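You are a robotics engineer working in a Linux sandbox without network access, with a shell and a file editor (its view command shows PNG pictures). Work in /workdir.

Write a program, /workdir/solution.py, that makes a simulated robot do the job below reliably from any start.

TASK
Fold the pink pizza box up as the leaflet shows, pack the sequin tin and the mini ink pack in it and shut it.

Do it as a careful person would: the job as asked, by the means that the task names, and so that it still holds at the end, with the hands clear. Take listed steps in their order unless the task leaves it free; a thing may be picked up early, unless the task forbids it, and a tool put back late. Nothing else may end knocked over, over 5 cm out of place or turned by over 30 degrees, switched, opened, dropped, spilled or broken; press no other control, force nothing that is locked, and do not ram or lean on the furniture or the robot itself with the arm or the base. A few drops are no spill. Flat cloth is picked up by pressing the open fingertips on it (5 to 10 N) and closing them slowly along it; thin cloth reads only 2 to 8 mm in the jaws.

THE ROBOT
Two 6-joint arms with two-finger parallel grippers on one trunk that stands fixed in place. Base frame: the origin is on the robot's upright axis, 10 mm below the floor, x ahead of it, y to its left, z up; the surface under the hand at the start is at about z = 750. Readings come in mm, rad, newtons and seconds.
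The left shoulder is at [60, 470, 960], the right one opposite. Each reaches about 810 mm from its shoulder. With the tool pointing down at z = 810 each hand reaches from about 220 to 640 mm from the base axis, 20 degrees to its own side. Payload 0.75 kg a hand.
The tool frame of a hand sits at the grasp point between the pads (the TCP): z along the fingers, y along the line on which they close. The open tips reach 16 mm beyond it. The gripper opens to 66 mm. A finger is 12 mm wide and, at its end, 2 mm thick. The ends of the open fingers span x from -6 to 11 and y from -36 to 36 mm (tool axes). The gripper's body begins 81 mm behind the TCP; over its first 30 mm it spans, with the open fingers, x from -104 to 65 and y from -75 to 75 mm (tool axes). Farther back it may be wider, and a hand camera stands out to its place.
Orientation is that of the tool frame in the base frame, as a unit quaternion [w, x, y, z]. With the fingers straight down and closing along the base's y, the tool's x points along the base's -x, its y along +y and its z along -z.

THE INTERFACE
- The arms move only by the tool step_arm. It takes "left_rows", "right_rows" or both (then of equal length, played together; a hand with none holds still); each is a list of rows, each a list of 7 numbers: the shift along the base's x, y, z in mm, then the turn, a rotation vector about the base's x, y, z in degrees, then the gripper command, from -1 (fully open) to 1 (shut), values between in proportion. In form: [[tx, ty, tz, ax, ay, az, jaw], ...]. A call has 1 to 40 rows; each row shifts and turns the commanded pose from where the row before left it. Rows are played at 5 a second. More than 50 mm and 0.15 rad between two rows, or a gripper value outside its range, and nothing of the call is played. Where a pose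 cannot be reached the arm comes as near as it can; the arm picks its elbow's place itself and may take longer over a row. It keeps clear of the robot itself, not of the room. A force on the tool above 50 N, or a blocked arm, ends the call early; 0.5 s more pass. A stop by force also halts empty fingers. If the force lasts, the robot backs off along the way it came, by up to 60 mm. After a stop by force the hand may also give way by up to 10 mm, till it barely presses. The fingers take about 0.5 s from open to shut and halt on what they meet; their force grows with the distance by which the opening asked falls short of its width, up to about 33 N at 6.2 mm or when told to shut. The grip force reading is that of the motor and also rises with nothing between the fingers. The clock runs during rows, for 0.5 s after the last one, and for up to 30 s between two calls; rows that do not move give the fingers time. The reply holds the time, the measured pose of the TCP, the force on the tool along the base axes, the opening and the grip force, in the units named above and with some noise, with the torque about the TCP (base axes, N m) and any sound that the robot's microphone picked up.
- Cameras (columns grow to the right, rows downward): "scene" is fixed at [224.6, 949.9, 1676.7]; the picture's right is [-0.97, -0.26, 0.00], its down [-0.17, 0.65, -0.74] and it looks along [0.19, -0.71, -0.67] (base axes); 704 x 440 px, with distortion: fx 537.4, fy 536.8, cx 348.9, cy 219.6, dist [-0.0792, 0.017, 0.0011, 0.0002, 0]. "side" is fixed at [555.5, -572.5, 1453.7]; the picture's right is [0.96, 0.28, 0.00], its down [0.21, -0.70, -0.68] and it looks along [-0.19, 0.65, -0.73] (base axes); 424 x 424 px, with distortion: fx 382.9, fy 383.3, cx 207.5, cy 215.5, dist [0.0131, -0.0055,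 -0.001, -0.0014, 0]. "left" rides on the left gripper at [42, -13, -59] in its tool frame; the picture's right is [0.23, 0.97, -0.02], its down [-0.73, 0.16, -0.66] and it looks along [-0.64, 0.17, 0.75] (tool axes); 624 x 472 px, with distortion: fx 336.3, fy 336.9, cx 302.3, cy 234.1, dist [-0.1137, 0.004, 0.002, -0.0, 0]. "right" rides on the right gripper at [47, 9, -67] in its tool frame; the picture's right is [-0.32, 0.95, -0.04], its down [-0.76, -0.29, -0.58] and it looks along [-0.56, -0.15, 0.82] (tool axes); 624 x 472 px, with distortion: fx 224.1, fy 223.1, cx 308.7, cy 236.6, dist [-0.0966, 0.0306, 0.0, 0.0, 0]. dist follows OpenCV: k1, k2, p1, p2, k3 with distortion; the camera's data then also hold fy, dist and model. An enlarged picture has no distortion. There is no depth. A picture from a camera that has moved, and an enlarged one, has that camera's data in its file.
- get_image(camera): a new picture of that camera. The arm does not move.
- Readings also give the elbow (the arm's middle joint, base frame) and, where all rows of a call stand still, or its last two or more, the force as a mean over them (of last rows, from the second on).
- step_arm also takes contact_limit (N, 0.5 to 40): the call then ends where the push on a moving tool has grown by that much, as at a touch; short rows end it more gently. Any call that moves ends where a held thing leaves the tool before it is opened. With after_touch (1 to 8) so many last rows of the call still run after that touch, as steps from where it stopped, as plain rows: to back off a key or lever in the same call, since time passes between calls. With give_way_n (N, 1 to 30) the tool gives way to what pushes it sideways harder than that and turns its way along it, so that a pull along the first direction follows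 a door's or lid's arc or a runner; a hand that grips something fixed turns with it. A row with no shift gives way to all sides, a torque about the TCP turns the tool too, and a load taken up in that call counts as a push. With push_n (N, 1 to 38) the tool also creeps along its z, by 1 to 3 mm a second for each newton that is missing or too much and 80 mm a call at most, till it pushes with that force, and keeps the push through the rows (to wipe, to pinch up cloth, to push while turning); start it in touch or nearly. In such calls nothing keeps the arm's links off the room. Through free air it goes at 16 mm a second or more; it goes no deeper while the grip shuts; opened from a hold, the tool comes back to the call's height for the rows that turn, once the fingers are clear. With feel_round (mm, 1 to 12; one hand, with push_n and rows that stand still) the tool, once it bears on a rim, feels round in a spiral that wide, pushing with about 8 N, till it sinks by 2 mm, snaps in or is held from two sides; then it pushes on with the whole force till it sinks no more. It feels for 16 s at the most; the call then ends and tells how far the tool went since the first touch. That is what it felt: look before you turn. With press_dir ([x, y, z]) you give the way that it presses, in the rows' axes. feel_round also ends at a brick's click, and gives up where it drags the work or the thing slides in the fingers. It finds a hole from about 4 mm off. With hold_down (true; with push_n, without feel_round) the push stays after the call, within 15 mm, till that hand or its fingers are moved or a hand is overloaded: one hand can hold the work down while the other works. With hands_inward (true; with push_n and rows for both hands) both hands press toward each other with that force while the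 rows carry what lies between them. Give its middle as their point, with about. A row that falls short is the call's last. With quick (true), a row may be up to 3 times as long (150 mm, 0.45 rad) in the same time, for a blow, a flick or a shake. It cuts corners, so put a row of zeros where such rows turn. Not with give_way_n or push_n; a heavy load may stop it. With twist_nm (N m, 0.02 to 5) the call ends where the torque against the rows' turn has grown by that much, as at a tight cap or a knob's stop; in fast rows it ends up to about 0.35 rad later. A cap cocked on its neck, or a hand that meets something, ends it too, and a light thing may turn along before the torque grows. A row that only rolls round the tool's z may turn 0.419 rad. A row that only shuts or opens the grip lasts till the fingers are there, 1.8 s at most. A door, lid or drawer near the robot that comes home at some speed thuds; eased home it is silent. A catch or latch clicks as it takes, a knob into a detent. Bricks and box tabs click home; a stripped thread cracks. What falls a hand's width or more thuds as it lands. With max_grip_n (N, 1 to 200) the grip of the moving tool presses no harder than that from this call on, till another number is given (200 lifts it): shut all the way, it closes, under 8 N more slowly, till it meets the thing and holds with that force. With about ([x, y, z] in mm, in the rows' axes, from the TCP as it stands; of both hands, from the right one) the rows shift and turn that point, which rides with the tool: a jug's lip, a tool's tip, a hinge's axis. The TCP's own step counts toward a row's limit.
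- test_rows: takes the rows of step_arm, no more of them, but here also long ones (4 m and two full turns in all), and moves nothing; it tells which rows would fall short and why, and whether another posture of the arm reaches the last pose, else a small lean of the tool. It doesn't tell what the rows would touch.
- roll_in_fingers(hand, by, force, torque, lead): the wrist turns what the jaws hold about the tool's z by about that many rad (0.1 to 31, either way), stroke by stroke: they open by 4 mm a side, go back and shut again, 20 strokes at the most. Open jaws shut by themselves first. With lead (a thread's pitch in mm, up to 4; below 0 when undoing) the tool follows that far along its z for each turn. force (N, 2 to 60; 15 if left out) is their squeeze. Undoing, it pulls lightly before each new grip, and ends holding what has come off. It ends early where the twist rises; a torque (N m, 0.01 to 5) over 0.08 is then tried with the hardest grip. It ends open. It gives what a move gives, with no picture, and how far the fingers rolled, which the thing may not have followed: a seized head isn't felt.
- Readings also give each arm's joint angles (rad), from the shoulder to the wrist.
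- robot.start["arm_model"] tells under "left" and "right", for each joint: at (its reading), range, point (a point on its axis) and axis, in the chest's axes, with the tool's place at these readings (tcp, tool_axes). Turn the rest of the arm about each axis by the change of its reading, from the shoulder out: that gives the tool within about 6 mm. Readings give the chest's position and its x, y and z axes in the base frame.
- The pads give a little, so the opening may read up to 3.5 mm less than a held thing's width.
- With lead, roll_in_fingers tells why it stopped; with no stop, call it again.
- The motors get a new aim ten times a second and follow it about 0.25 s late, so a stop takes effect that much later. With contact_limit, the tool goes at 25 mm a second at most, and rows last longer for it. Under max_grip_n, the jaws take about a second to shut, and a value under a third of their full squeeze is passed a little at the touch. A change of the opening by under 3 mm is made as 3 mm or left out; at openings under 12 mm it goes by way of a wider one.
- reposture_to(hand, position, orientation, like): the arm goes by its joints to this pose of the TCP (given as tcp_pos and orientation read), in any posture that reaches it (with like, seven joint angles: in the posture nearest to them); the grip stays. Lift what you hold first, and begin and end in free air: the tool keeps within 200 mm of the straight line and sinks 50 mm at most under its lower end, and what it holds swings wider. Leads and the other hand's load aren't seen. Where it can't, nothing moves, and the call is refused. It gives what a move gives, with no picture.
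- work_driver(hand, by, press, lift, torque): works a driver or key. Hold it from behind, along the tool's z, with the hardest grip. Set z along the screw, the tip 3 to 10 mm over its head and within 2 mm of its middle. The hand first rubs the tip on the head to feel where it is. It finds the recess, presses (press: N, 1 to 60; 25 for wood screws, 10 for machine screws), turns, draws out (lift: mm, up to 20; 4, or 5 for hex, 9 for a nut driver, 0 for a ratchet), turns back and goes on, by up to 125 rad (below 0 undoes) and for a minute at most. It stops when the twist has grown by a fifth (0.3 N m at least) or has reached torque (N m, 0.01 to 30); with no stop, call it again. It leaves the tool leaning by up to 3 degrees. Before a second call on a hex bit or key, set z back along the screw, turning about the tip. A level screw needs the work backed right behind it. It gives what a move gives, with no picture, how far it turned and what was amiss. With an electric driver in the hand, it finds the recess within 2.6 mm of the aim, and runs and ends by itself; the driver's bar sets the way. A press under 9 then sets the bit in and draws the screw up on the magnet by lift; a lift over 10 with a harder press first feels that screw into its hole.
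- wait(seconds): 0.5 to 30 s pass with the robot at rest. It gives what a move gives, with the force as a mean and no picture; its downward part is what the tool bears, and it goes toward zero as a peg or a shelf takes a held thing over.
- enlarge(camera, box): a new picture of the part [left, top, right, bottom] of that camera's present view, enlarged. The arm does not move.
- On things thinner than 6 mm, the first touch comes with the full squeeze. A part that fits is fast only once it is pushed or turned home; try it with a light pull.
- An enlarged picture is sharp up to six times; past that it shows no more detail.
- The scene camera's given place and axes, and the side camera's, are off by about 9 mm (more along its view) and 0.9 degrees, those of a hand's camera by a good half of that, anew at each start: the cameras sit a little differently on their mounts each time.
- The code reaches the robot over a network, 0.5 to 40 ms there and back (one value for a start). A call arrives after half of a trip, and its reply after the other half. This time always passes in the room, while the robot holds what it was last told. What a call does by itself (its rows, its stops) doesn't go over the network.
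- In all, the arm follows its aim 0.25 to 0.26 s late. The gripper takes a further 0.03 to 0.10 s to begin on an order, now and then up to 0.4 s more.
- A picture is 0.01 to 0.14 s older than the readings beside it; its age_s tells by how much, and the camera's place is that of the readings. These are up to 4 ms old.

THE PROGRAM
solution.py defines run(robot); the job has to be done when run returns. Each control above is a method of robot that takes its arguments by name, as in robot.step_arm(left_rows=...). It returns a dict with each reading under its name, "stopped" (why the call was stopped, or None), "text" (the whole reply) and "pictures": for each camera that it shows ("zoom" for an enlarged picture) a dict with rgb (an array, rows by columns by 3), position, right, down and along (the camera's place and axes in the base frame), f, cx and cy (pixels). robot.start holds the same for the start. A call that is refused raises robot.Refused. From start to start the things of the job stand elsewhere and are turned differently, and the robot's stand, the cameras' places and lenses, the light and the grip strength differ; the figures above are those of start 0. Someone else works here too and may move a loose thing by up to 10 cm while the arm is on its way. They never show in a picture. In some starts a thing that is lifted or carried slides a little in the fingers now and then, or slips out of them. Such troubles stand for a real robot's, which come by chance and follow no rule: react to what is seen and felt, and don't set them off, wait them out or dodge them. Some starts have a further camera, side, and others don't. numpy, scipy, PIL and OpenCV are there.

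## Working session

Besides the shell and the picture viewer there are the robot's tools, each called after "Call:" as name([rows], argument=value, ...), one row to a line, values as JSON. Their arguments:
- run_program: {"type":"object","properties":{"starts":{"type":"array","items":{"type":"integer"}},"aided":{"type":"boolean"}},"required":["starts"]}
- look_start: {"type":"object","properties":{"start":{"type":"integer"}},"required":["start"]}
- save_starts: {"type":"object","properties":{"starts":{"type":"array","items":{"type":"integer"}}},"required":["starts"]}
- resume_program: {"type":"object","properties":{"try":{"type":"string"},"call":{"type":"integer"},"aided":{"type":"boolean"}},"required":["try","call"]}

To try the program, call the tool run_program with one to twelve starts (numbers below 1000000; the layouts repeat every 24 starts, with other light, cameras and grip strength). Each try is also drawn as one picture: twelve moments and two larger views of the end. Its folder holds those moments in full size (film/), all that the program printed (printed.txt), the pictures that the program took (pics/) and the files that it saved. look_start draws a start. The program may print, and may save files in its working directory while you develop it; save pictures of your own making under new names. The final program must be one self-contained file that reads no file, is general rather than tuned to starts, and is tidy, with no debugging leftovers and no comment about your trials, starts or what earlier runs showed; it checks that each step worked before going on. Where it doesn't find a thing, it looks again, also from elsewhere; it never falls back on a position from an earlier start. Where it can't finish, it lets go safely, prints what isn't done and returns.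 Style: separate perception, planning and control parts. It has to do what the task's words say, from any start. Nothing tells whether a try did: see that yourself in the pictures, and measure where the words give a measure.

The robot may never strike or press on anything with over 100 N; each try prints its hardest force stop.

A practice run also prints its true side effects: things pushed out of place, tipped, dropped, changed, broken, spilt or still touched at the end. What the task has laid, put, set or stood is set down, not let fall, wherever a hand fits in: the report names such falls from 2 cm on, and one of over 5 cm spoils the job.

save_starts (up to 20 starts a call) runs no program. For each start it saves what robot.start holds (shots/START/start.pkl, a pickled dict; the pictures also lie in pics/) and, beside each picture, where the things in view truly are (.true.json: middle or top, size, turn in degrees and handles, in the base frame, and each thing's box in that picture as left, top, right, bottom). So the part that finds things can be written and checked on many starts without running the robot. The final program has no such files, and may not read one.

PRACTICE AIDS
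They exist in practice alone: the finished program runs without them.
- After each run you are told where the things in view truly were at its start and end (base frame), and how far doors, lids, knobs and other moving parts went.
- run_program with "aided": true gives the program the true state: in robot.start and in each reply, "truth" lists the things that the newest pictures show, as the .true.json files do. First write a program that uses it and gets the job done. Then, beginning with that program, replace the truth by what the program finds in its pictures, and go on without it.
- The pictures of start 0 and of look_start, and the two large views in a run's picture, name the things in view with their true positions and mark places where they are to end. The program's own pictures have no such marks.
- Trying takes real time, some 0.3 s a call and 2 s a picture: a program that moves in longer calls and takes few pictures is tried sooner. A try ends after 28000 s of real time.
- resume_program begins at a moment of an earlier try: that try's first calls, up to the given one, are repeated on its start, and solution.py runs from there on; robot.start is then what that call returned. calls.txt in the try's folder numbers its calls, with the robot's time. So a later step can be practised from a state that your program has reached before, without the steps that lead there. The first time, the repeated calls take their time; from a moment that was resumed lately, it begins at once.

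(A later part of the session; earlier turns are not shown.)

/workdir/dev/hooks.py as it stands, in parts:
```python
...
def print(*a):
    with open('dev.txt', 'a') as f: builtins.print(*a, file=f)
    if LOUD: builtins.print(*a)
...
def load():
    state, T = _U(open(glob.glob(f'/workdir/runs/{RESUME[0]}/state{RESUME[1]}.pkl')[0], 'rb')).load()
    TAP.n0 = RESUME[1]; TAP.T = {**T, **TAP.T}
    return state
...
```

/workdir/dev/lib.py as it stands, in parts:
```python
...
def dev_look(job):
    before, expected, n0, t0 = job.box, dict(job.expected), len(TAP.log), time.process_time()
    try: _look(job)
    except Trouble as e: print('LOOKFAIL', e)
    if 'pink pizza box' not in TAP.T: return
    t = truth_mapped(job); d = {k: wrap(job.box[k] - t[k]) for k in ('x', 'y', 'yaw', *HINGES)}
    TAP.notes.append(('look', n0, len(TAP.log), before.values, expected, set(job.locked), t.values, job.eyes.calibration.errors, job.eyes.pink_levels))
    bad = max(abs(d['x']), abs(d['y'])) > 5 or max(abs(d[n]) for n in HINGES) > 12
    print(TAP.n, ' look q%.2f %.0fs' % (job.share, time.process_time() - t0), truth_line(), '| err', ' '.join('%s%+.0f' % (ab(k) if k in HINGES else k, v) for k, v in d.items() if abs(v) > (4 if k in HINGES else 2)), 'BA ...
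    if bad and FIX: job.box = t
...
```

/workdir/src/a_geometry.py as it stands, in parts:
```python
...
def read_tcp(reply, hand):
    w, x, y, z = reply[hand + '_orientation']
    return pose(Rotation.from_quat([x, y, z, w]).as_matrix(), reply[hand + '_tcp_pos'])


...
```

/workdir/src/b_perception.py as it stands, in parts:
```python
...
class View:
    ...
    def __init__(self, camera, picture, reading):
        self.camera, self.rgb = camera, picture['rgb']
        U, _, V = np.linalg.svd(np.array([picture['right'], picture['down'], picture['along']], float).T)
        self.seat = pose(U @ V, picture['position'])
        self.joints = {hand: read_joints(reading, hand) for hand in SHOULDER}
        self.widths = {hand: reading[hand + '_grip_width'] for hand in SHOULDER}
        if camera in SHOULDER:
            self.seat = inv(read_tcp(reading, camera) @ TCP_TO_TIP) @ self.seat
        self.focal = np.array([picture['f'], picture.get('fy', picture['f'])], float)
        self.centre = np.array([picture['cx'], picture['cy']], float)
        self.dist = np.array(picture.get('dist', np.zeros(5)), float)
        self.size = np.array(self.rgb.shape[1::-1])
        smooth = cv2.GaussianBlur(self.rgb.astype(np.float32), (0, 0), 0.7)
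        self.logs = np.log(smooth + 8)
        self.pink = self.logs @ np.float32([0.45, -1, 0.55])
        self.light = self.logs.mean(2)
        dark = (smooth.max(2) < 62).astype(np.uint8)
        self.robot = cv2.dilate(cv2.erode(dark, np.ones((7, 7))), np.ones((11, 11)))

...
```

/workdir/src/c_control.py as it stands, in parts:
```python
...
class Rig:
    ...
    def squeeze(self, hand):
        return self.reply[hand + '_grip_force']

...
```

```bash
cd /workdir; for s in 0 7; do echo == $s; cat runs/055_start$s/dev.txt | cut -c1-170; done
```

```text
== 0
72  item ST [0.78, 0.8, 0.67, 0.74] err -2.5 0.2 0.5 w-1.7 in box 85 -360 25
72  item MIP [0.83, 0.84, 0.74, 0.75] err -2.6 0.5 0.8 w0.1 in box 15 -338 25
[73 survey done]
  move to 434 160 14
84  look q0.76 2s B 419 142 3  | err  
94 pinch e 5 -2 1 F31 w51.7/8 B 421 142 3 
95 half e 5 -2 -0 F29 w51.0/6 B 421 142 3 LS23
98 peak e 5 0 -1 F26 w43.5/0 B 423 141 3 LS5
105  look q0.79 1s B 435 143 4 LS7 | err  
115 pinch e 5 -3 1 F25 w51.2/8 B 436 143 4 
116 half e 5 -2 -0 F32 w50.3/5 B 436 143 4 LS30
119 peak e 4 -1 0 F27 w48.3/10 B 439 142 4 LS52
126  look q0.85 1s B 447 143 5 LS27 | err  
  move to 434 160 13
137  look q0.82 1s B 434 153 6  | err  
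143 crease left side e 1 2 1 F13 w0.9/33 B 436 155 6 t1 LS99
150  look q0.84 1s B 437 156 7 LS57 | err  
156 crease left side e -0 0 -1 F21 w0.9/33 B 439 157 6 t1 LS136
163  look q0.83 1s B 437 158 7 LS81 | err  
  move to 374 160 20
174  look q0.71 2s B 376 163 20  | err LLW+5 
182 pinch e 5 3 0 F30 w55.6/9 B 376 163 20 
183 half e 5 3 1 F23 w54.6/5 B 376 163 21 RS26
187 peak e 2 5 -1 F16 w45.2/0 B 370 161 21 RS8
194  look q0.76 1s B 367 158 21  | err y+2 
204 pinch e 6 3 1 F32 w52.9/9 B 366 158 21 
205 half e 5 3 1 F22 w51.9/6 B 366 157 22 RS32
209 peak e 5 4 1 F18 w46.9/10 B 363 156 22 RS52
216  look q0.75 1s B 359 154 21 RS27 | err y+2 
222 crease right side e 2 -1 1 F13 w0.9/32 B 362 155 21 RS99
229  look q0.67 3s B 360 157 21 RS58 | err  
235 crease right side e 2 2 1 F5 w0.9/33 B 362 157 22 t1 RS136
242  look q0.74 1s B 361 159 21 RS81 | err  
[242 fold_side_walls done]
252 crease right front ear e 1 -1 -1 F11 w0.9/33 B 362 159 21 RS84 RFE147
259  look q0.71 1s B 362 159 21 RS81 RFE88 | err LLW+5 
264 crease left front ear e 0 -1 -0 F12 w0.9/33 B 362 159 21 LS84 LFE147
271  look q0.65 1s B 362 159 21 LFE88 | err  
276 crease right back ear e -1 -1 -0 F10 w0.9/33 B 361 158 21 RS84 RBE149
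283  look q0.68 1s B 361 158 21 RBE89 | err  
288 crease left back ear e 0 1 -1 F9 w0.9/33 B 361 158 21 LBE148
295  look q0.68 3s B 361 158 21 LBE88 | err y+2 
[297 fold_ears done]
  move to 362 160 -4
308  look q0.73 3s B 358 162 -3 RS81 | err  
318 pinch e 2 -3 0 F34 w56.3/10 B 358 165 -3 
319 half e 2 -3 1 F24 w55.4/7 B 358 165 -3 WT12 IW14
323 peak e 3 -4 1 F15 w47.8/5 B 358 170 -3 WT3 IW41 LS79 LFE98
330  look q0.67 3s B 358 174 -3 WT0 IW20 LFE88 | err  
340 crease front wall e 1 -1 -1 F15 w0.9/34 B 359 174 -3 FW63 WT-5 IW-5
348  look q0.75 5s B 357 175 -3 FW34 WT1 IW7 | err  
[348 raise_front_wall done]
  move to 362 140 4
359  look q0.72 2s B 359 144 4  | err  
367 swept e 1 -2 1 F12 w47.9/0 B 362 140 5 FW86 WT4 IW12 RS91
391 rolled e 1 5 17 F38 w32.1/6 B 362 141 4 FW91 WT-9 IW2 LFE94 RFE111
393 clamped e 1 5 17 F17 w23.3/33 B 361 146 6 FW86 WT-4 LFE89 RS82 RFE89
398 press 10 e -8 2 -8 F7 w0.0/25 B 361 160 7 t1 FW69 WT-0 IW13 LFE85 RS90 RFE109
399 press 15 e -9 2 -10 F10 w0.0/25 B 360 160 7 t1 
400 press 20 e -10 3 -12 F18 w0.0/26 B 359 160 7 t1 
401 press 25 e -10 3 -12 F26 w0.0/26 B 359 160 7 t1 
402 press 30 e -9 2 -11 F36 w0.0/25 B 359 160 7 t1 
403 press 35 e -9 3 -11 F44 w0.0/26 B 359 160 7 t1 
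Trying again: stopped in row 2 (left hand): the force on the tool passed its limit at 65 N (the readings are from after the stop); the commanded pose is now the measured 
417  look q0.71 9s B 356 166 6 FW51 IW20 RS82 RFE88 | err IW-5 
425 swept e 1 -1 1 F13 w47.6/0 B 359 164 6 FW78 WT3 IW30 RS91
449 rolled e 1 -1 -1 F26 w31.1/4 B 359 160 8 FW90 WT18 IW130 LS87 LFE90
451 clamped e 3 -0 0 F26 w5.8/7 B 362 168 6 t1 WT54 IW125
456 press 10 e 1 -2 4 F20 w0.0/26 B 364 166 6 
457 press 15 e 1 -2 3 F23 w0.0/26 B 364 166 6 
458 press 20 e 1 -2 3 F33 w0.0/26 B 364 166 6 WT64 IW116
459 press 25 e 1 -1 3 F35 w0.0/26 B 364 166 6 WT69 IW112
460 press 30 e 1 2 -0 F40 w0.0/25 B 364 166 6 WT73 IW108
461 press 35 e 0 3 -2 F43 w0.0/26 B 364 166 6 WT76 IW104
462 press 40 e 0 3 -3 F49 w0.0/26 B 364 166 6 WT84 IW96
463 heard click, click
472  look q0.68 9s B 363 167 6 IW93 | err LFE-7 
[472 roll_inner_wall done]
478 crease back wall e -0 -0 2 F14 w5.4/33 B 357 238 6 t88 BW88
485  look q0.64 3s B 363 170 6 IW97 BW37 | err WT+7 IW-7 
[485 fold_back_wall done]
491 crease right lid wing e 0 -0 1 F6 w0.9/34 B 361 168 4 t8 BW34 L9 LF-17 RLW148
498  look q0.61 3s B 413 153 27 BW37 L-1 LF-6 RLW88 | err WT+7 IW-7 
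  move to 410 160 -4
509  look q0.71 1s B 409 164 -3  | err WT+7 IW-7 
515 crease left lid wing e 0 1 -0 F11 w0.0/26 B 426 145 -1 t3 
522  look q0.67 1s B 426 145 -1  | err WT+7 IW-7 
528 crease left lid wing e 2 1 1 F10 w0.9/33 B 432 138 1 t7 BW33 L6 LF-16 LLW153
535  look q0.73 1s B 431 138 1 L-1 LF-7 LLW92 | err WT+7 IW-7 
541 crease lid flap e 1 1 -1 F12 w0.9/33 B 429 145 0 t22 L2 LF107
547  look q0.70 1s B 428 138 0 LF63 | err WT+8 IW-7 LF-22 BAD
[547 fold_lid done]
553  item ST [0.8, 0.79] err -2.1 0.1 1.1 w-1.4 in box 59 -392 25
  move to 398 100 -4
565  look q0.78 1s B 398 105 -3 L-1 | err  
   seen [np.float64(0.7605691733107401), np.float64(-0.22487813780361696)] None
Trying again: the sequin tin has been moved
584  look q0.77 0s B 398 105 -3  | err  
594  item ST [0.74, 0.76, -0.03, 0.76] err -2.2 1.1 1.3 w-1.7 in box 94 -381 25
   seen [np.float64(0.765880854922068), np.float64(0.6436767694219322)] [ 0.6 -0.9 -6.2]
606 carry e 2 0 1 F8 w47.9/8 B 398 105 -3 
607 carry e 2 -1 -1 F8 w47.9/8 B 398 105 -3 
608 carry e 1 -1 -0 F12 w47.9/8 B 398 105 -3 
611 carry e 1 -2 0 F22 w47.9/8 B 398 105 -3 
612 set e 1 -1 -2 F19 w47.9/8 B 398 105 -3 
619  look q0.72 0s B 398 105 -3  | err  
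626  item ST [0.79, 0.8] err -0.4 -0.8 3.0 w-1.4 in box 30 3 21
[626 pack TIN done]
632  item MIP [0.83, 0.86] err -1.4 0.8 1.2 w0.5 in box 46 -335 25
   seen [np.float64(0.8135875529224433), np.float64(0.6436675485173233)] [-0.6 -1.8 -5.4]
643 carry e 0 0 0 F6 w43.5/9 B 398 105 -3 
644 carry e 2 -0 1 F7 w43.5/8 B 398 105 -3 
645 carry e -0 -0 -1 F11 w43.5/8 B 398 105 -3 
648 carry e -1 -2 -3 F22 w43.5/8 B 398 105 -3 
649 set e -2 -1 -1 F10 w43.5/8 B 395 104 -4 
656  look q0.73 0s B 390 102 -6  | err  
663  item MIP [0.66, 0.86] err -0.3 0.2 2.2 w-0.0 in box -33 6 20
[663 pack INK_PACK done]
672 over e 2 1 3 F8 w65.8/0 B 390 101 -6 WT95 IW86 BW90 L54
673 pushed e 5 -2 1 F13 w49.6/0 B 390 98 -7 LF116
674 down e 5 -3 -0 F3 w49.6/0 B 390 98 -6 BW87 L78
676 home e 1 -2 1 F10 w66.0/0 B 390 98 -6 L91 LF89
685  look q0.76 4s B 390 99 -6  | err WT-11 IW+11 LF+35 LBE-4 BAD
[685 shut done]
== 7
72  item ST [0.1, 0.51, 0.84, 0.74] err 5.5 1.1 0.7 w-2.0 in box -22 -405 24
72  item MIP [0.35, 0.58, 0.84, 0.73] err 4.1 0.7 0.8 w-0.1 in box -68 -328 24
[73 survey done]
  move to 314 100 13
84  look q0.74 3s B 318 96 12  | err  
90 pinch e 2 2 -1 F31 w56.6/8 B 317 96 12 
91 half e 0 3 -1 F19 w53.5/0 B 316 96 12 
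95 peak e -0 2 -1 F17 w49.0/0 B 316 96 12 
102  look q0.70 4s B 313 91 12  | err  
108 pinch e 3 1 -1 F33 w57.7/9 B 312 91 12 
109 half e -0 3 -0 F18 w53.5/0 B 310 91 12 RS5
113 peak e -2 2 -2 F16 w49.0/0 B 310 90 12 
120  look q0.76 4s B 306 86 11  | err  
126 pinch e 3 2 -1 F33 w57.4/10 B 305 86 11 
127 half e 1 3 0 F20 w56.0/6 B 303 86 11 RS32
131 peak e -0 2 -2 F15 w45.9/0 B 298 84 11 RS9
138  look q0.77 4s B 295 80 11  | err LBE+8 
144 pinch e 3 3 -0 F27 w55.7/8 B 295 80 10 
145 half e 1 3 -0 F19 w54.3/3 B 293 81 11 RS35
149 peak e 1 2 -0 F15 w48.7/6 B 288 79 10 RS48
156  look q0.71 4s B 284 76 10 RS25 | err LBE+8 
162 crease right side e 0 -2 2 F13 w3.4/4 B 280 73 10 t1 RS90
169  look q0.58 5s B 286 78 9 RS52 | err LBE+8 LLW+63 BAD
175 crease right side e 0 -1 -0 F5 w0.8/33 B 285 77 9 t1 RS136
181  look q0.64 4s B 288 81 8 RS76 | err LBE+16 BAD
187 crease right side e 2 -0 -1 F4 w0.8/33 B 292 81 8 RS137
194  look q0.59 5s B 289 83 7 RS80 | err LBE+12 
  move to 434 200 4
205  look q0.66 1s B 435 197 3  | err x-2 
211 pinch e 2 -0 -1 F30 w57.7/8 B 436 198 3 
212 half e 1 1 -0 F26 w56.3/4 B 437 198 3 LS27
216 peak e -2 0 -1 F19 w47.9/0 B 442 197 4 LS7
223  look q0.82 1s B 448 198 4  | err  
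229 pinch e 2 -1 -1 F25 w56.8/9 B 449 199 4 
230 half e 1 -1 -0 F27 w55.4/4 B 450 198 4 LS33
234 peak e -3 1 -1 F15 w48.7/7 B 461 198 4 LS47
241  look q0.80 1s B 466 198 5 LS24 | err  
  margins -15 44 13
247 crease left side e 1 -1 -0 F11 w0.8/31 B 467 198 5 t1 LS99
254  look q0.77 1s B 467 205 7 LS57 | err  
  move to 434 220 4
265  look q0.81 1s B 439 218 3  | err  
271 crease left side e 1 -3 0 F4 w0.8/33 B 444 216 3 t1 LS135
278  look q0.80 1s B 439 221 4 LS80 | err  
[278 fold_side_walls done]
  move to 398 200 4
289  look q0.81 1s B 403 199 4  | err  
299 crease right front ear e 1 0 -1 F13 w0.8/33 B 405 198 3 RS85 RFE148
306  look q0.79 1s B 404 198 3 RFE88 | err  
311 crease left front ear e 1 -2 0 F13 w1.1/33 B 406 199 2 FW-4 LFE146 RS82
318  look q0.75 1s B 408 199 2 FW-1 LFE87 | err  
323 crease right back ear e 1 1 -0 F13 w0.8/33 B 408 199 2 t1 RBE150
330  look q0.76 1s B 408 199 2 RBE90 | err  
335 crease left back ear e 2 1 -3 F8 w0.8/32 B 409 199 2 t1 LS83 LBE147
342  look q0.73 1s B 408 199 2 LBE88 | err  
[344 fold_ears done]
350 pinch e 4 2 -1 F30 w55.7/10 B 407 198 2 
351 half e -0 -0 -1 F20 w54.9/8 B 405 202 1 WT12 IW13
355 peak e 0 2 0 F20 w44.5/0 B 420 213 -4 WT-0 IW1 LS79 LFE79 RS92 RFE92
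362  look q0.75 1s B 421 216 -5 RS82 RFE88 | err LFE+6 
368 pinch e 3 0 -2 F36 w55.7/9 B 421 218 -5 
369 half e 0 -2 -1 F21 w54.9/7 B 419 221 -5 WT12 IW13
373 peak e 1 1 0 F20 w45.1/0 B 430 223 -7 WT-0 IW0 RS92 RFE97
380  look q0.75 1s B 430 227 -8 RS82 RFE88 | err  
  move to 434 240 4
391  look q0.72 1s B 437 237 3  | err  
397 pinch e 1 -2 -2 F31 w55.7/10 B 437 239 3 
398 half e -1 -4 -1 F19 w55.2/7 B 435 243 3 WT12 IW13
402 peak e -1 -2 -3 F18 w43.7/0 B 436 244 3 WT0 IW0
409  look q0.64 1s B 438 247 3  | err  
415 pinch e 1 -1 -2 F29 w55.4/9 B 438 251 3 
416 half e -2 -4 -1 F21 w54.9/6 B 437 254 3 WT12 IW13
420 peak e -2 -2 -2 F19 w45.1/0 B 437 256 3 WT0 IW0
427  look q0.72 1s B 438 260 4  | err  
434 left hand out of reach, approached as far as the arm can row 1 (row 1: the arm can't take that pose from this posture; short by 0.0 mm and 0.087 rad)
Trying again: left hand out of reach, approached as far as the arm can
445  look q0.75 1s B 425 291 3  | err  
451 pinch e 2 -2 -1 F28 w55.7/9 B 425 294 3 
452 half e -1 -3 -1 F17 w54.3/5 B 424 297 3 WT12 IW12
456 peak e -0 -2 -2 F16 w44.0/0 B 425 298 3 WT0 IW-0
463  look q0.76 1s B 427 299 3  | err  
469 pinch e -0 -2 -1 F30 w55.7/10 B 427 303 3 
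470 half e -2 -3 -0 F17 w54.3/5 B 426 306 3 WT12 IW12
474 peak e -2 -1 -2 F16 w44.0/0 B 426 308 3 WT0 IW1
481  look q0.74 1s B 428 310 4  | err  
FAILED raise_front_wall the front wall does not come up
```

```bash
cd /workdir && for s in 12 5; do echo == $s; cat runs/055_start$s/dev.txt | cut -c1-170; done
```

```text
== 12
68  item ST [0.81, 0.88] err -0.7 0.7 0.5 w-1.4 in box -100 -257 23
68  item MIP [0.63, 0.86] err -0.5 1.0 0.1 w0.4 in box -191 -242 25
[69 survey done]
  move to 446 160 17
80  look q0.79 1s B 444 158 17  | err  
90 pinch e 1 -6 -1 F29 w51.7/10 B 448 162 18 
91 half e 2 -5 -2 F25 w51.1/8 B 448 162 18 LS23
94 peak e -0 -2 -2 F19 w48.2/10 B 454 161 18 LS43
101  look q0.72 1s B 458 161 18 LS21 | err  
107 crease left side e 1 -0 1 F13 w4.1/6 B 469 165 19 LS85
114  look q0.66 1s B 460 164 19 LS49 | err  
120 crease left side e -0 2 -0 F19 w0.8/32 B 464 164 18 t2 LS135
126  look q0.73 2s B 460 165 20 LS73 | err  
132 crease left side e -1 0 1 F20 w0.8/33 B 461 164 20 t1 LS136
139  look q0.73 1s B 462 168 20 LS76 | err  
  move to 386 260 -4
150  look q0.74 1s B 387 258 -4  | err  
  move to 386 280 -4
161  look q0.76 1s B 388 278 -4 LS72 | err  
  move to 386 280 -4
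172  look q0.74 1s B 389 279 -4  | err  
  move to 386 280 -4
183  look q0.76 1s B 388 277 -4  | err y+2 
189 pinch e -0 3 -2 F28 w57.7/10 B 385 278 -4 
190 half e -4 2 -2 F18 w56.6/5 B 380 278 -4 RS26
194 peak e -4 -1 -2 F14 w47.0/0 B 372 278 -5 RS9
201  look q0.71 1s B 371 277 -5 RS12 | err  
  margins -26 56 -2 57
208 left hand out of reach, approached as far as the arm can row 1 (row 1: the arm can't take that pose from this posture; short by 0.0 mm and 0.07 rad)
Trying again: left hand out of reach, approached as far as the arm can
219  look q0.73 1s B 352 284 -5  | err y+2 
  margins -45 17 63
225 crease right side e 4 -2 6 F11 w0.8/33 B 357 284 -5 RS100
232  look q0.61 2s B 352 284 -5 RS58 | err  
  margins -46 64
238 crease right side e 1 -1 2 F7 w0.8/33 B 353 284 -4 t2 RS135
245  look q0.71 1s B 353 286 -5 RS80 | err  
[245 fold_side_walls done]
  move to 422 260 -4
256  look q0.77 1s B 420 260 -4  | err  
266 crease right front ear e -1 -2 1 F13 w0.8/33 B 417 258 -4 RS84 RFE151
273  look q0.65 1s B 418 258 -4 RS80 RFE90 | err  
278 crease left front ear e 2 -1 1 F12 w0.8/33 B 418 258 -4 LS84 LFE148
285  look q0.57 3s B 418 258 -4 LFE88 | err y+2 
290 crease right back ear e -2 -2 0 F13 w0.8/33 B 418 258 -4 RS84 RBE148
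297  look q0.59 3s B 419 258 -4 RS81 RBE88 | err WT+6 
302 crease left back ear e 1 -3 1 F13 w0.8/33 B 419 259 -5 LBE146
309  look q0.57 3s B 417 259 -4 LBE87 | err y+2 WT+4 
[311 fold_ears done]
325 pinch e -2 0 -1 F32 w41.2/2 B 419 258 -4 
326 half e -2 -2 -2 F18 w39.8/0 B 417 259 -4 
330 peak e -2 -3 -6 F13 w33.0/0 B 416 259 -5 LS81 LFE106
337  look q0.68 3s B 420 265 -4 LS78 LFE88 | err  
345 pinch e -0 -1 -1 F28 w56.1/8 B 420 271 -4 
346 half e -1 -2 -0 F21 w55.3/5 B 420 273 -4 WT13 IW14
349 peak e -2 -1 0 F16 w49.0/4 B 417 278 -2 WT6 IW41 LS81
356  look q0.63 2s B 418 280 -2 WT-0 IW20 | err  
  move to 422 240 -4
367  look q0.67 2s B 421 238 -4 RS78 | err  
377 crease front wall e 1 -2 -3 F24 w0.8/33 B 420 238 -3 FW62 WT-4 IW-1
385  look q0.65 3s B 417 239 -4 FW34 WT1 IW12 | err  
[385 raise_front_wall done]
  move to 422 120 4
396  look q0.77 1s B 421 121 4  | err  
404 swept e 1 0 2 F13 w47.7/0 B 423 116 4 FW84 WT4 IW17 RS91
428 rolled e -0 -3 -2 F23 w30.1/2 B 422 113 5 t1 FW90 WT10 IW139 LS89
430 clamped e 0 -2 -4 F11 w5.7/7 B 424 119 3 WT54 IW125
435 press 10 e 1 -0 -1 F18 w0.0/26 B 424 119 3 
436 press 15 e 0 2 -3 F19 w0.0/25 B 424 119 3 WT60 IW120
437 press 20 e 0 3 -4 F22 w0.0/26 B 424 119 4 WT63 IW117
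438 heard click, click
438 press 25 e -1 4 -8 F28 w0.0/26 B 424 119 4 WT90 IW91
448  look q0.80 8s B 424 119 3  | err  
[448 roll_inner_wall done]
454 crease back wall e 3 1 -0 F8 w5.5/32 B 423 184 3 t90 BW89 LBE90
461  look q0.59 2s B 425 119 3 WT87 BW38 LBE86 | err  
[461 fold_back_wall done]
467 crease right lid wing e 1 1 -0 F5 w0.8/33 B 426 115 2 t6 BW34 L7 LF-11 RLW149
474  look q0.76 1s B 425 117 3 L-0 LF1 RLW89 | err  
480 crease left lid wing e 1 -1 0 F10 w0.0/26 B 442 102 6 t4 
487  look q0.73 2s B 442 102 6  | err  
493 crease left lid wing e 3 -1 2 F10 w0.8/33 B 446 91 7 t7 L6 LF-13 LLW154
500  look q0.76 3s B 444 90 6 L-1 LF-2 LLW92 | err  
506 crease lid flap e -0 -0 1 F11 w0.8/33 B 442 94 5 t20 L2 LF104
512  look q0.68 2s B 442 90 6 LF61 | err LF-15 BAD
[512 fold_lid done]
518  item ST [0.88, 0.89] err -0.3 0.6 0.2 w-0.8 in box -74 -324 23
  move to 422 80 -4
530  look q0.75 2s B 423 78 -4  | err  
   seen [np.float64(0.8313161409674608), np.float64(0.7902282295367373)] [-0.6  0.3 -3.7]
541 carry e 3 3 1 F7 w48.6/8 B 423 78 -4 
542 carry e -1 2 -1 F10 w48.6/8 B 423 78 -4 
543 carry e 1 -1 -1 F13 w48.6/8 B 423 78 -4 
546 carry e -0 -3 -1 F22 w48.6/8 B 423 78 -4 
547 set e -0 -2 -3 F18 w48.6/8 B 423 78 -4 
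554  look q0.72 0s B 429 75 -2  | err y+2 L+4 
561  item ST [0.82, 0.88] err -0.3 -0.1 0.3 w-0.9 in box 24 -1 17
[561 pack TIN done]
567  item MIP [0.77, 0.86] err -1.1 0.7 0.8 w0.5 in box -105 -332 26
   seen [np.float64(0.8233176898823297), np.float64(0.7664406925332244)] [ 0.3 -0.6 -2.6]
578 carry e 2 -0 0 F4 w43.3/5 B 429 75 -2 
579 carry e 3 1 0 F8 w43.3/5 B 429 75 -2 
580 carry e 1 -2 -0 F12 w43.3/6 B 429 75 -2 
583 carry e 1 -3 -2 F21 w43.3/5 B 429 75 -2 
584 set e -1 -3 -3 F6 w43.3/5 B 423 74 -3 
591  look q0.75 0s B 415 73 -5  | err L+5 
598  item MIP [0.85, 0.9] err -1.4 0.5 -0.3 w0.9 in box -26 3 19
[598 pack INK_PACK done]
607 over e 0 2 -0 F6 w65.8/0 B 415 71 -6 WT95 IW86 BW90 L54 LBE90
608 pushed e 1 -2 0 F13 w50.0/0 B 415 73 -5 LF115
609 down e 1 -2 2 F8 w50.0/0 B 417 75 -5 L74 LF112
611 home e -0 -0 0 F11 w65.8/1 B 415 71 -5 BW88 L90 LF89
620  look q0.75 5s B 413 74 -5  | err WT-7 IW+7 LF-48 RLW-18 BAD
[620 shut done]
== 5
72  item ST [0.27, 0.87, 0.59, 0.87] err 0.6 -2.4 0.8 w-1.8 in box -314 -160 25
72  item MIP [0.83, 0.87, 0.75, 0.73] err 1.0 -0.3 -0.0 w0.3 in box -202 -131 24
[73 survey done]
  move to 410 60 38
84  look q0.92 1s B 434 46 36  | err  
  move to 410 60 36
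95  look q0.87 1s B 427 52 35  | err  
101 pinch e -0 -1 -0 F34 w57.8/10 B 430 54 36 
102 half e 1 -1 0 F21 w56.3/5 B 430 55 36 LS25
105 peak e 2 -1 0 F21 w51.4/1 B 431 56 36 LS44
112  look q0.90 1s B 431 56 36 LS22 | err  
118 crease left side e 1 -0 2 F15 w1.4/9 B 430 59 35 LS98
125  look q0.84 1s B 431 60 36 LS57 | err  
131 crease left side e -0 -0 -0 F21 w0.8/33 B 429 62 36 t1 LS136
138  look q0.90 1s B 429 63 37 LS81 | err  
  move to 374 100 28
149  look q0.84 1s B 378 99 28  | err  
157 pinch e 6 4 0 F27 w53.4/8 B 378 98 28 
158 half e 6 3 0 F22 w52.8/6 B 378 98 28 RS25
161 peak e 7 3 1 F17 w49.9/8 B 376 97 28 RS45
168  look q0.88 1s B 375 96 28 RS23 | err  
174 crease right side e 2 -3 3 F16 w2.2/6 B 371 94 27 t1 RS94
181  look q0.82 1s B 373 96 28 RS54 | err  
187 crease right side e -0 -1 0 F13 w0.8/33 B 369 93 28 t1 RS135
194  look q0.81 1s B 372 96 27 RS80 | err  
[194 fold_side_walls done]
  move to 362 160 -4
205  look q0.86 1s B 365 159 -3  | err  
215 crease right front ear e 0 -0 -1 F16 w0.8/33 B 365 159 -3 RS84 RFE150
222  look q0.83 1s B 365 159 -3 RS81 RFE89 | err  
227 crease left front ear e 2 1 -0 F9 w0.8/33 B 365 159 -3 LS84 LFE149
234  look q0.79 1s B 365 159 -3 LS81 LFE89 | err  
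239 crease right back ear e -1 -1 -1 F13 w0.8/32 B 365 159 -3 RS84 RBE150
246  look q0.78 1s B 365 159 -3 RS81 RBE89 | err  
251 crease left back ear e 1 1 -1 F8 w0.8/33 B 365 159 -3 LS84 LBE148
258  look q0.77 1s B 365 159 -3 LBE88 | err  
[260 fold_ears done]
270 pinch e 3 -1 -0 F30 w57.4/8 B 365 159 -3 LS82
271 half e 3 -1 0 F26 w56.6/6 B 365 159 -3 WT12 IW14
275 peak e 4 -0 6 F21 w47.0/0 B 365 164 -4 FW3 IW29 LFE93
282  look q0.82 1s B 365 164 -4 FW0 WT-0 IW12 LFE89 RS78 | err  
291 crease front wall e 2 -0 5 F16 w0.8/33 B 364 166 -3 FW66 WT-5 IW-8
299  look q0.81 4s B 364 166 -3 FW35 WT1 IW4 | err  
[299 raise_front_wall done]
  move to 338 140 4
310  look q0.80 1s B 343 139 4  | err  
318 swept e 1 -0 2 F11 w47.7/0 B 344 137 4 FW86 IW8 RS91
342 rolled e -1 1 -1 F20 w30.1/1 B 344 136 5 FW90 WT27 IW126 LS88
344 clamped e -0 -1 -1 F4 w5.9/4 B 344 138 4 WT54
349 press 10 e 1 -1 2 F18 w0.0/26 B 344 138 4 
350 press 15 e 0 1 1 F19 w0.0/26 B 344 138 4 IW123
351 press 20 e -0 1 -0 F28 w0.0/26 B 344 138 4 WT64 IW116
352 press 25 e -0 1 -1 F30 w0.0/26 B 344 138 4 WT68 IW112
353 press 30 e -0 2 -3 F36 w0.0/26 B 344 137 4 WT79 IW101
354 heard click, click
354 press 35 e -1 2 -4 F42 w0.0/26 B 344 137 4 WT88 IW92
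364  look q0.75 7s B 344 139 4  | err WT+23 IW-21 LFE-8 BAD
[364 roll_inner_wall done]
370 crease back wall e 0 1 2 F15 w5.4/34 B 340 208 3 t89 BW89
377  look q0.71 1s B 345 140 4 BW38 | err  
[377 fold_back_wall done]
383 crease right lid wing e 1 0 2 F4 w0.8/34 B 339 136 1 t9 BW34 L10 LF-14 RLW147
390  look q0.72 1s B 379 121 21 BW41 L-1 LF-2 RLW87 | err  
396 crease left lid wing e 0 2 -0 F4 w0.8/33 B 382 124 25 t13 BW35 L17 LF-24 LLW147
403  look q0.70 1s B 341 87 1 BW38 L5 LF-10 LLW88 | err L-5 LF+10 
409 crease lid flap e -1 -1 -2 F11 w0.8/33 B 340 91 0 t24 BW33 L8 LF103
415  look q0.60 3s B 338 86 0 L6 LF60 | err BW+6 L-6 LF-61 BAD
[415 fold_lid done]
425  item ST [0.38, 0.85, 0.56, 0.87] err 0.8 -2.2 0.8 w-2.0 in box -38 -368 25
   seen [np.float64(0.8323375932292859), np.float64(-0.24465591232309852)] None
Trying again: the sequin tin has been moved
444  look q0.76 0s B 338 86 0  | err  
450  item ST [0.8, 0.86] err 0.1 -1.2 -0.7 w-1.7 in box 5 -338 23
   seen [np.float64(0.8274620338682658), np.float64(0.7892501100134499)] [ 0.8 -0.5 -2.9]
461 carry e 1 -1 -0 F7 w51.7/6 B 338 86 0 
462 carry e 2 -1 -1 F6 w51.7/7 B 338 86 0 
463 carry e 1 0 1 F12 w51.5/7 B 338 86 0 
466 carry e -0 -2 -2 F22 w51.5/6 B 338 86 0 
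467 set e -3 -2 -4 F17 w51.5/7 B 338 86 0 
474  look q0.78 0s B 338 86 0  | err L+4 
481  item ST [0.81, 0.87] err -0.6 -0.2 -0.1 w-1.3 in box 26 3 18
[481 pack TIN done]
487  item MIP [0.86, 0.86] err 0.9 0.1 -0.7 w0.5 in box 30 -276 23
   seen [np.float64(0.7916806762437305), np.float64(0.6297985924509879)] [ 0.6 -0.7 -0.6]
498 carry e 1 0 -1 F4 w44.2/5 B 338 86 0 
499 carry e 2 1 0 F6 w44.2/5 B 338 86 0 
500 carry e 1 1 1 F9 w44.2/6 B 338 86 0 
503 carry e 1 -2 2 F20 w44.2/6 B 338 86 0 
504 set e -1 -0 0 F5 w44.2/5 B 338 86 0 
511  look q0.77 0s B 335 83 -3  | err  
522  item MIP [0.52, 0.87, 0.65, 0.84] err 0.2 -1.8 1.6 w-0.1 in box -37 5 20
[522 pack INK_PACK done]
Trying again: stopped in row 13 (left hand): the force on the tool passed its limit at 50 N (the readings are from after the stop); the commanded pose is now the measured
545  look q0.73 5s B 337 81 -4 WT96 IW84 BW45 L16 | err WT-9 IW+9 
FAILED shut the lid does not stay shut
```

View /workdir/runs/055_start0/film.png

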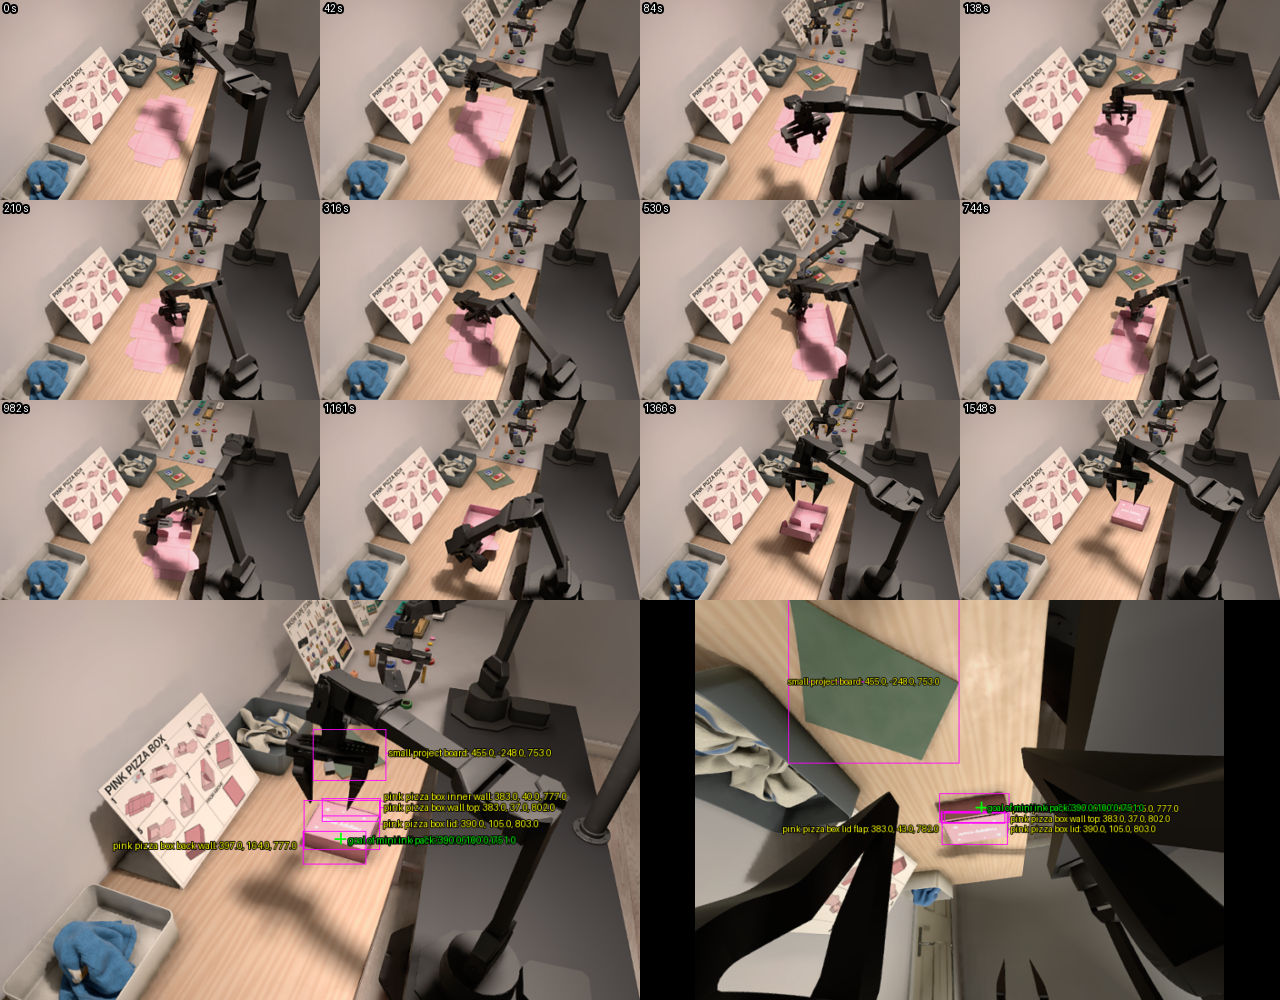

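```bash
cd /workdir && cat dev/common.py; cat > dev/calls.py <<'E'
"""calls.py RUN hand names a-b c-d: per call readings"""
import sys,pickle,glob,numpy as np
run,hand,names=sys.argv[1:4]
log=pickle.load(open(glob.glob(f'/workdir/runs/{run}/log.pkl')[0],'rb'))
ab=lambda n:''.join(w[0] for w in n.replace('pink pizza box ','').split()).upper()
for rg in sys.argv[4:]:
    a,b=map(int,rg.split('-'))
    for i in range(a,b+1):
        n,k,r=log[i]
        if hand+'_force' not in r: continue
        T={ab(t['name']):t for t in r.get('truth',[])}
        rows=k.get(hand+'_rows')
        print(i,n[:4],rows and (len(rows),round(33*(1-rows[-1][6]),1)),'w',r[hand+'_grip_width'],r[hand+'_grip_force'],'p',r[hand+'_tcp_pos'],'F',np.round(r[hand+'_force']),[T[x]['now'] for x in names.split(',') if x in T],T.get('PPB',{}).get('centre'))
    print()
E
python dev/calls.py 055_start0 left LS 90-98 111-119; python dev/calls.py 055_start7 left RS,WT,IW 124-131 348-355
```

```text
import json,glob,pickle,numpy as np
def truth(s):
    T={}
    for f in sorted(glob.glob(f'/workdir/shots/{s}/pics/*.true.json')):
        for t in json.load(open(f))['things']: T[t['name']]=t
    return T
def start(s): return pickle.load(open(f'/workdir/shots/{s}/start.pkl','rb'))
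import sys; sys.path.append('/workdir/src')
np.set_printoptions(precision=2,suppress=True,linewidth=200)
def loadlog(n): return pickle.load(open(sorted(glob.glob(f'/workdir/runs/{n}*'))[-1]+'/log.pkl','rb'))
90 step (2, 54.5) w 54.2 0.2 p [315.8, 142.0, 766.6] F [-2. -5. 31.] [0.0] [422.0, 142.0, 750.0]
91 step (2, 57.7) w 56.6 0.0 p [315.1, 141.9, 766.7] F [-7.  1. 35.] [0.0] [422.0, 142.0, 750.0]
92 step (2, 51.5) w 51.9 1.1 p [316.9, 142.0, 766.7] F [-1. -4. 31.] [0.1] [421.0, 142.0, 750.0]
93 step (2, 54.7) w 54.2 0.0 p [315.6, 142.0, 766.5] F [-5.  0. 35.] [0.1] [422.0, 142.0, 750.0]
94 step (2, 48.9) w 51.7 8.0 p [316.9, 142.0, 766.6] F [-1. -3. 30.] [0.1] [421.0, 142.0, 750.0]
95 step (23, 48.9) w 51.0 5.9 p [323.9, 143.4, 775.3] F [-14.   9.  23.] [23.2] [421.0, 142.0, 750.0]
96 step (2, 45.7) w 50.2 14.5 p [324.0, 143.3, 775.4] F [-6.  2. 23.] [23.6] [422.0, 142.0, 750.0]
97 step (11, 45.7) w 43.2 0.0 p [334.4, 143.0, 778.3] F [-20.  12.  19.] [4.7] [422.0, 142.0, 751.0]
98 wait None w 43.5 0.0 p [335.0, 143.1, 778.5] F [-16.  10.  18.] [4.7] [423.0, 141.0, 751.0]

111 step (2, 54.2) w 53.9 0.0 p [330.7, 140.2, 766.8] F [-4. -4. 28.] [7.3] [436.0, 143.0, 750.0]
112 step (2, 57.4) w 57.0 0.0 p [329.5, 139.9, 766.8] F [-3. -4. 35.] [7.3] [436.0, 143.0, 750.0]
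113 step (2, 51.2) w 51.3 1.3 p [331.8, 140.3, 766.5] F [-1. -3. 27.] [7.4] [436.0, 143.0, 750.0]
114 step (2, 54.4) w 53.9 0.1 p [330.4, 140.3, 766.6] F [-4. -3. 30.] [7.4] [436.0, 143.0, 750.0]
115 step (2, 48.6) w 51.2 7.5 p [331.3, 140.7, 766.6] F [-5.  1. 25.] [7.4] [436.0, 143.0, 751.0]
116 step (23, 48.6) w 50.3 5.3 p [338.6, 142.1, 775.5] F [-16.  12.  25.] [30.5] [436.0, 143.0, 750.0]
117 step (2, 45.4) w 49.6 15.1 p [338.7, 142.0, 775.4] F [-16.  11.  25.] [30.6] [436.0, 143.0, 750.0]
118 step (11, 45.4) w 48.3 17.4 p [349.2, 142.2, 780.5] F [-22.  15.  22.] [51.5] [437.0, 143.0, 750.0]
119 wait None w 48.3 9.9 p [350.7, 141.6, 780.6] F [-17.  10.  19.] [51.6] [439.0, 142.0, 750.0]

124 step (6, 57.7) w 58.0 0.0 p [413.1, 103.6, 765.9] F [ 2. -2.  3.] [5.0, -0.0, -0.0] [306.0, 86.0, 741.0]
125 step (13, 57.7) w 58.0 0.2 p [405.3, 103.5, 757.3] F [11. -8. 30.] [5.3, -0.0, -0.0] [305.0, 86.0, 741.0]
126 step (2, 54.2) w 57.4 10.0 p [404.9, 103.5, 757.4] F [12. -9. 29.] [5.5, -0.0, -0.0] [305.0, 86.0, 741.0]
127 step (23, 54.2) w 56.0 5.6 p [390.7, 102.8, 766.8] F [ 6. -6. 17.] [31.5, -0.0, -0.0] [303.0, 86.0, 741.0]
128 step (2, 51.0) w 50.1 0.1 p [389.3, 103.0, 765.9] F [ 4. -4. 14.] [9.4, -0.0, -0.0] [298.0, 85.0, 741.0]
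129 step (2, 47.8) w 46.5 0.0 p [388.3, 102.7, 765.0] F [ 2. -0. 14.] [9.4, -0.0, -0.0] [298.0, 86.0, 741.0]
130 step (11, 47.8) w 45.9 0.0 p [376.1, 101.7, 766.3] F [ 3. -2. 14.] [9.4, -0.0, -0.0] [299.0, 84.0, 741.0]
131 wait None w 45.9 0.1 p [375.8, 101.4, 766.3] F [ 4. -2. 14.] [9.4, -0.0, -0.0] [298.0, 84.0, 741.0]

348 step (6, 55.9) w 55.7 0.1 p [412.7, 43.1, 764.1] F [ 3. -5.  1.] [82.5, 0.0, 0.0] [407.0, 196.0, 741.0]
349 step (13, 55.9) w 56.0 0.6 p [413.4, 50.0, 757.2] F [ 3. -7. 29.] [82.5, 0.9, 0.0] [407.0, 198.0, 741.0]
350 step (2, 52.4) w 55.7 10.4 p [413.4, 50.1, 757.2] F [ 3. -6. 29.] [82.5, 0.9, -0.0] [407.0, 198.0, 741.0]
351 step (23, 52.4) w 54.9 8.0 p [414.4, 65.3, 769.6] F [ 8. -9. 16.] [82.4, 11.7, 13.0] [405.0, 202.0, 741.0]
352 step (2, 49.2) w 47.6 0.1 p [413.7, 67.2, 768.3] F [ 6. -6. 16.] [82.4, -0.1, 1.2] [404.0, 206.0, 741.0]
353 step (2, 46.0) w 47.6 0.0 p [413.7, 67.2, 768.3] F [ 5. -6. 16.] [82.4, -0.1, 1.2] [404.0, 206.0, 741.0]
354 step (11, 46.0) w 44.5 0.1 p [418.3, 82.5, 772.9] F [ 0. -3. 21.] [91.6, -0.1, 1.2] [419.0, 213.0, 741.0]
355 wait None w 44.5 0.2 p [418.4, 82.4, 772.9] F [ 0. -4. 19.] [91.6, -0.1, 1.2] [420.0, 213.0, 741.0]
```

```bash
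cd /workdir && ls -l --time-style=full-iso runs/055_start*/state*.pkl | awk '{print $7,$9,$5}' | cut -c1-8,19-80 | head -12; ls -l --time-style=full-iso runs/055_start*/film.png | awk '{print $7,$9}'; head -5 runs/055_start0/calls.txt; du -sh runs/055_start0 runs; df -h /workdir | tail -1; python dev/calls.py 055_start7 left RS 87-92 106-109;  python dev/calls.py 055_start12 left WT,IW 315-326
```

```text
18:53:06 runs/055_start0/state242.pkl 1857855
18:57:02 runs/055_start0/state297.pkl 1854732
18:59:35 runs/055_start0/state348.pkl 1857935
19:04:19 runs/055_start0/state472.pkl 1857905
19:05:07 runs/055_start0/state485.pkl 1857918
19:08:38 runs/055_start0/state547.pkl 1857955
19:11:12 runs/055_start0/state626.pkl 1858311
19:12:20 runs/055_start0/state663.pkl 1858351
19:13:35 runs/055_start0/state685.pkl 1858162
18:45:45 runs/055_start0/state73.pkl 1854639
18:52:49 runs/055_start12/state245.pkl 1857518
18:57:32 runs/055_start12/state311.pkl 1854200
00:00:00.000000000 runs/055_start0/film.png
00:00:00.000000000 runs/055_start12/film.png
00:00:00.000000000 runs/055_start5/film.png
00:00:00.000000000 runs/055_start7/film.png
1 0.9 s reposture_to
2 4.4 s step_arm
3 5.2 s reposture_to
4 9.1 s step_arm
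5 13.4 s step_arm
279M	runs/055_start0
2.4G	runs
/dev/vda        252G  4.3G   77G   6% /
88 step (6, 58.0) w 58.0 0.0 p [428.1, 117.1, 767.7] F [ 4. -3.  4.] [0.0] [318.0, 96.0, 741.0]
89 step (13, 58.0) w 57.7 0.0 p [417.8, 116.5, 757.4] F [ 7. -4. 26.] [0.0] [317.0, 96.0, 741.0]
90 step (2, 54.5) w 56.6 7.5 p [417.5, 116.3, 757.4] F [10. -7. 28.] [0.1] [317.0, 96.0, 741.0]
91 step (23, 54.5) w 53.5 0.0 p [403.5, 115.5, 766.3] F [ 7. -8. 16.] [0.1] [316.0, 96.0, 741.0]
92 step (2, 51.3) w 49.8 0.1 p [402.2, 115.3, 765.8] F [ 4. -2. 14.] [0.1] [316.0, 97.0, 741.0]

106 step (6, 58.0) w 58.0 0.0 p [421.7, 111.2, 766.5] F [ 2. -0.  3.] [0.1] [313.0, 91.0, 741.0]
107 step (13, 58.0) w 58.0 0.0 p [412.1, 110.0, 757.2] F [11. -6. 31.] [0.2] [312.0, 91.0, 741.0]
108 step (2, 54.5) w 57.7 9.4 p [412.0, 110.0, 757.2] F [11. -7. 30.] [0.2] [312.0, 91.0, 741.0]
109 step (23, 54.5) w 53.5 0.1 p [396.4, 108.6, 766.3] F [ 7. -6. 16.] [5.0] [310.0, 91.0, 741.0]

315 step (6, 55.9) w 55.9 0.1 p [403.5, 112.8, 772.3] F [ 1. -1.  3.] [0.1, -0.0] [417.0, 257.0, 745.0]
316 step (13, 55.9) w 55.7 0.0 p [405.8, 122.4, 762.7] F [ 8. -8. 29.] [0.7, -0.0] [418.0, 263.0, 745.0]
317 step (2, 52.4) w 52.6 0.6 p [406.1, 123.3, 762.7] F [10. -8. 30.] [0.8, -0.1] [418.0, 263.0, 745.0]
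318 step (2, 55.6) w 55.4 0.1 p [406.0, 122.8, 762.6] F [  7. -10.  30.] [0.8, -0.1] [418.0, 263.0, 745.0]
319 step (2, 49.6) w 49.6 0.6 p [406.5, 123.7, 762.6] F [ 3. -4. 31.] [0.8, -0.1] [418.0, 261.0, 745.0]
320 step (2, 52.8) w 52.1 0.0 p [406.3, 123.2, 762.8] F [ 7. -8. 30.] [0.8, -0.1] [418.0, 262.0, 745.0]
321 step (2, 46.8) w 47.0 0.1 p [406.6, 124.2, 762.7] F [ 1. -1. 25.] [0.8, -0.1] [418.0, 261.0, 745.0]
322 step (2, 50.0) w 49.7 0.0 p [406.5, 123.7, 762.9] F [ 6. -7. 27.] [0.8, -0.1] [418.0, 261.0, 745.0]
323 step (2, 43.8) w 44.1 0.6 p [406.7, 124.5, 762.6] F [ 6. -5. 31.] [0.8, -0.1] [419.0, 259.0, 745.0]
324 step (2, 47.0) w 46.8 0.0 p [406.6, 123.7, 762.7] F [ 8. -7. 30.] [0.8, -0.1] [419.0, 260.0, 745.0]
325 step (2, 40.9) w 41.2 1.6 p [407.2, 124.2, 762.6] F [ 6. -6. 31.] [0.8, -0.1] [419.0, 258.0, 745.0]
326 step (23, 40.9) w 39.8 0.1 p [408.1, 136.2, 770.7] F [10. -8. 13.] [0.8, -0.1] [417.0, 259.0, 745.0]
```

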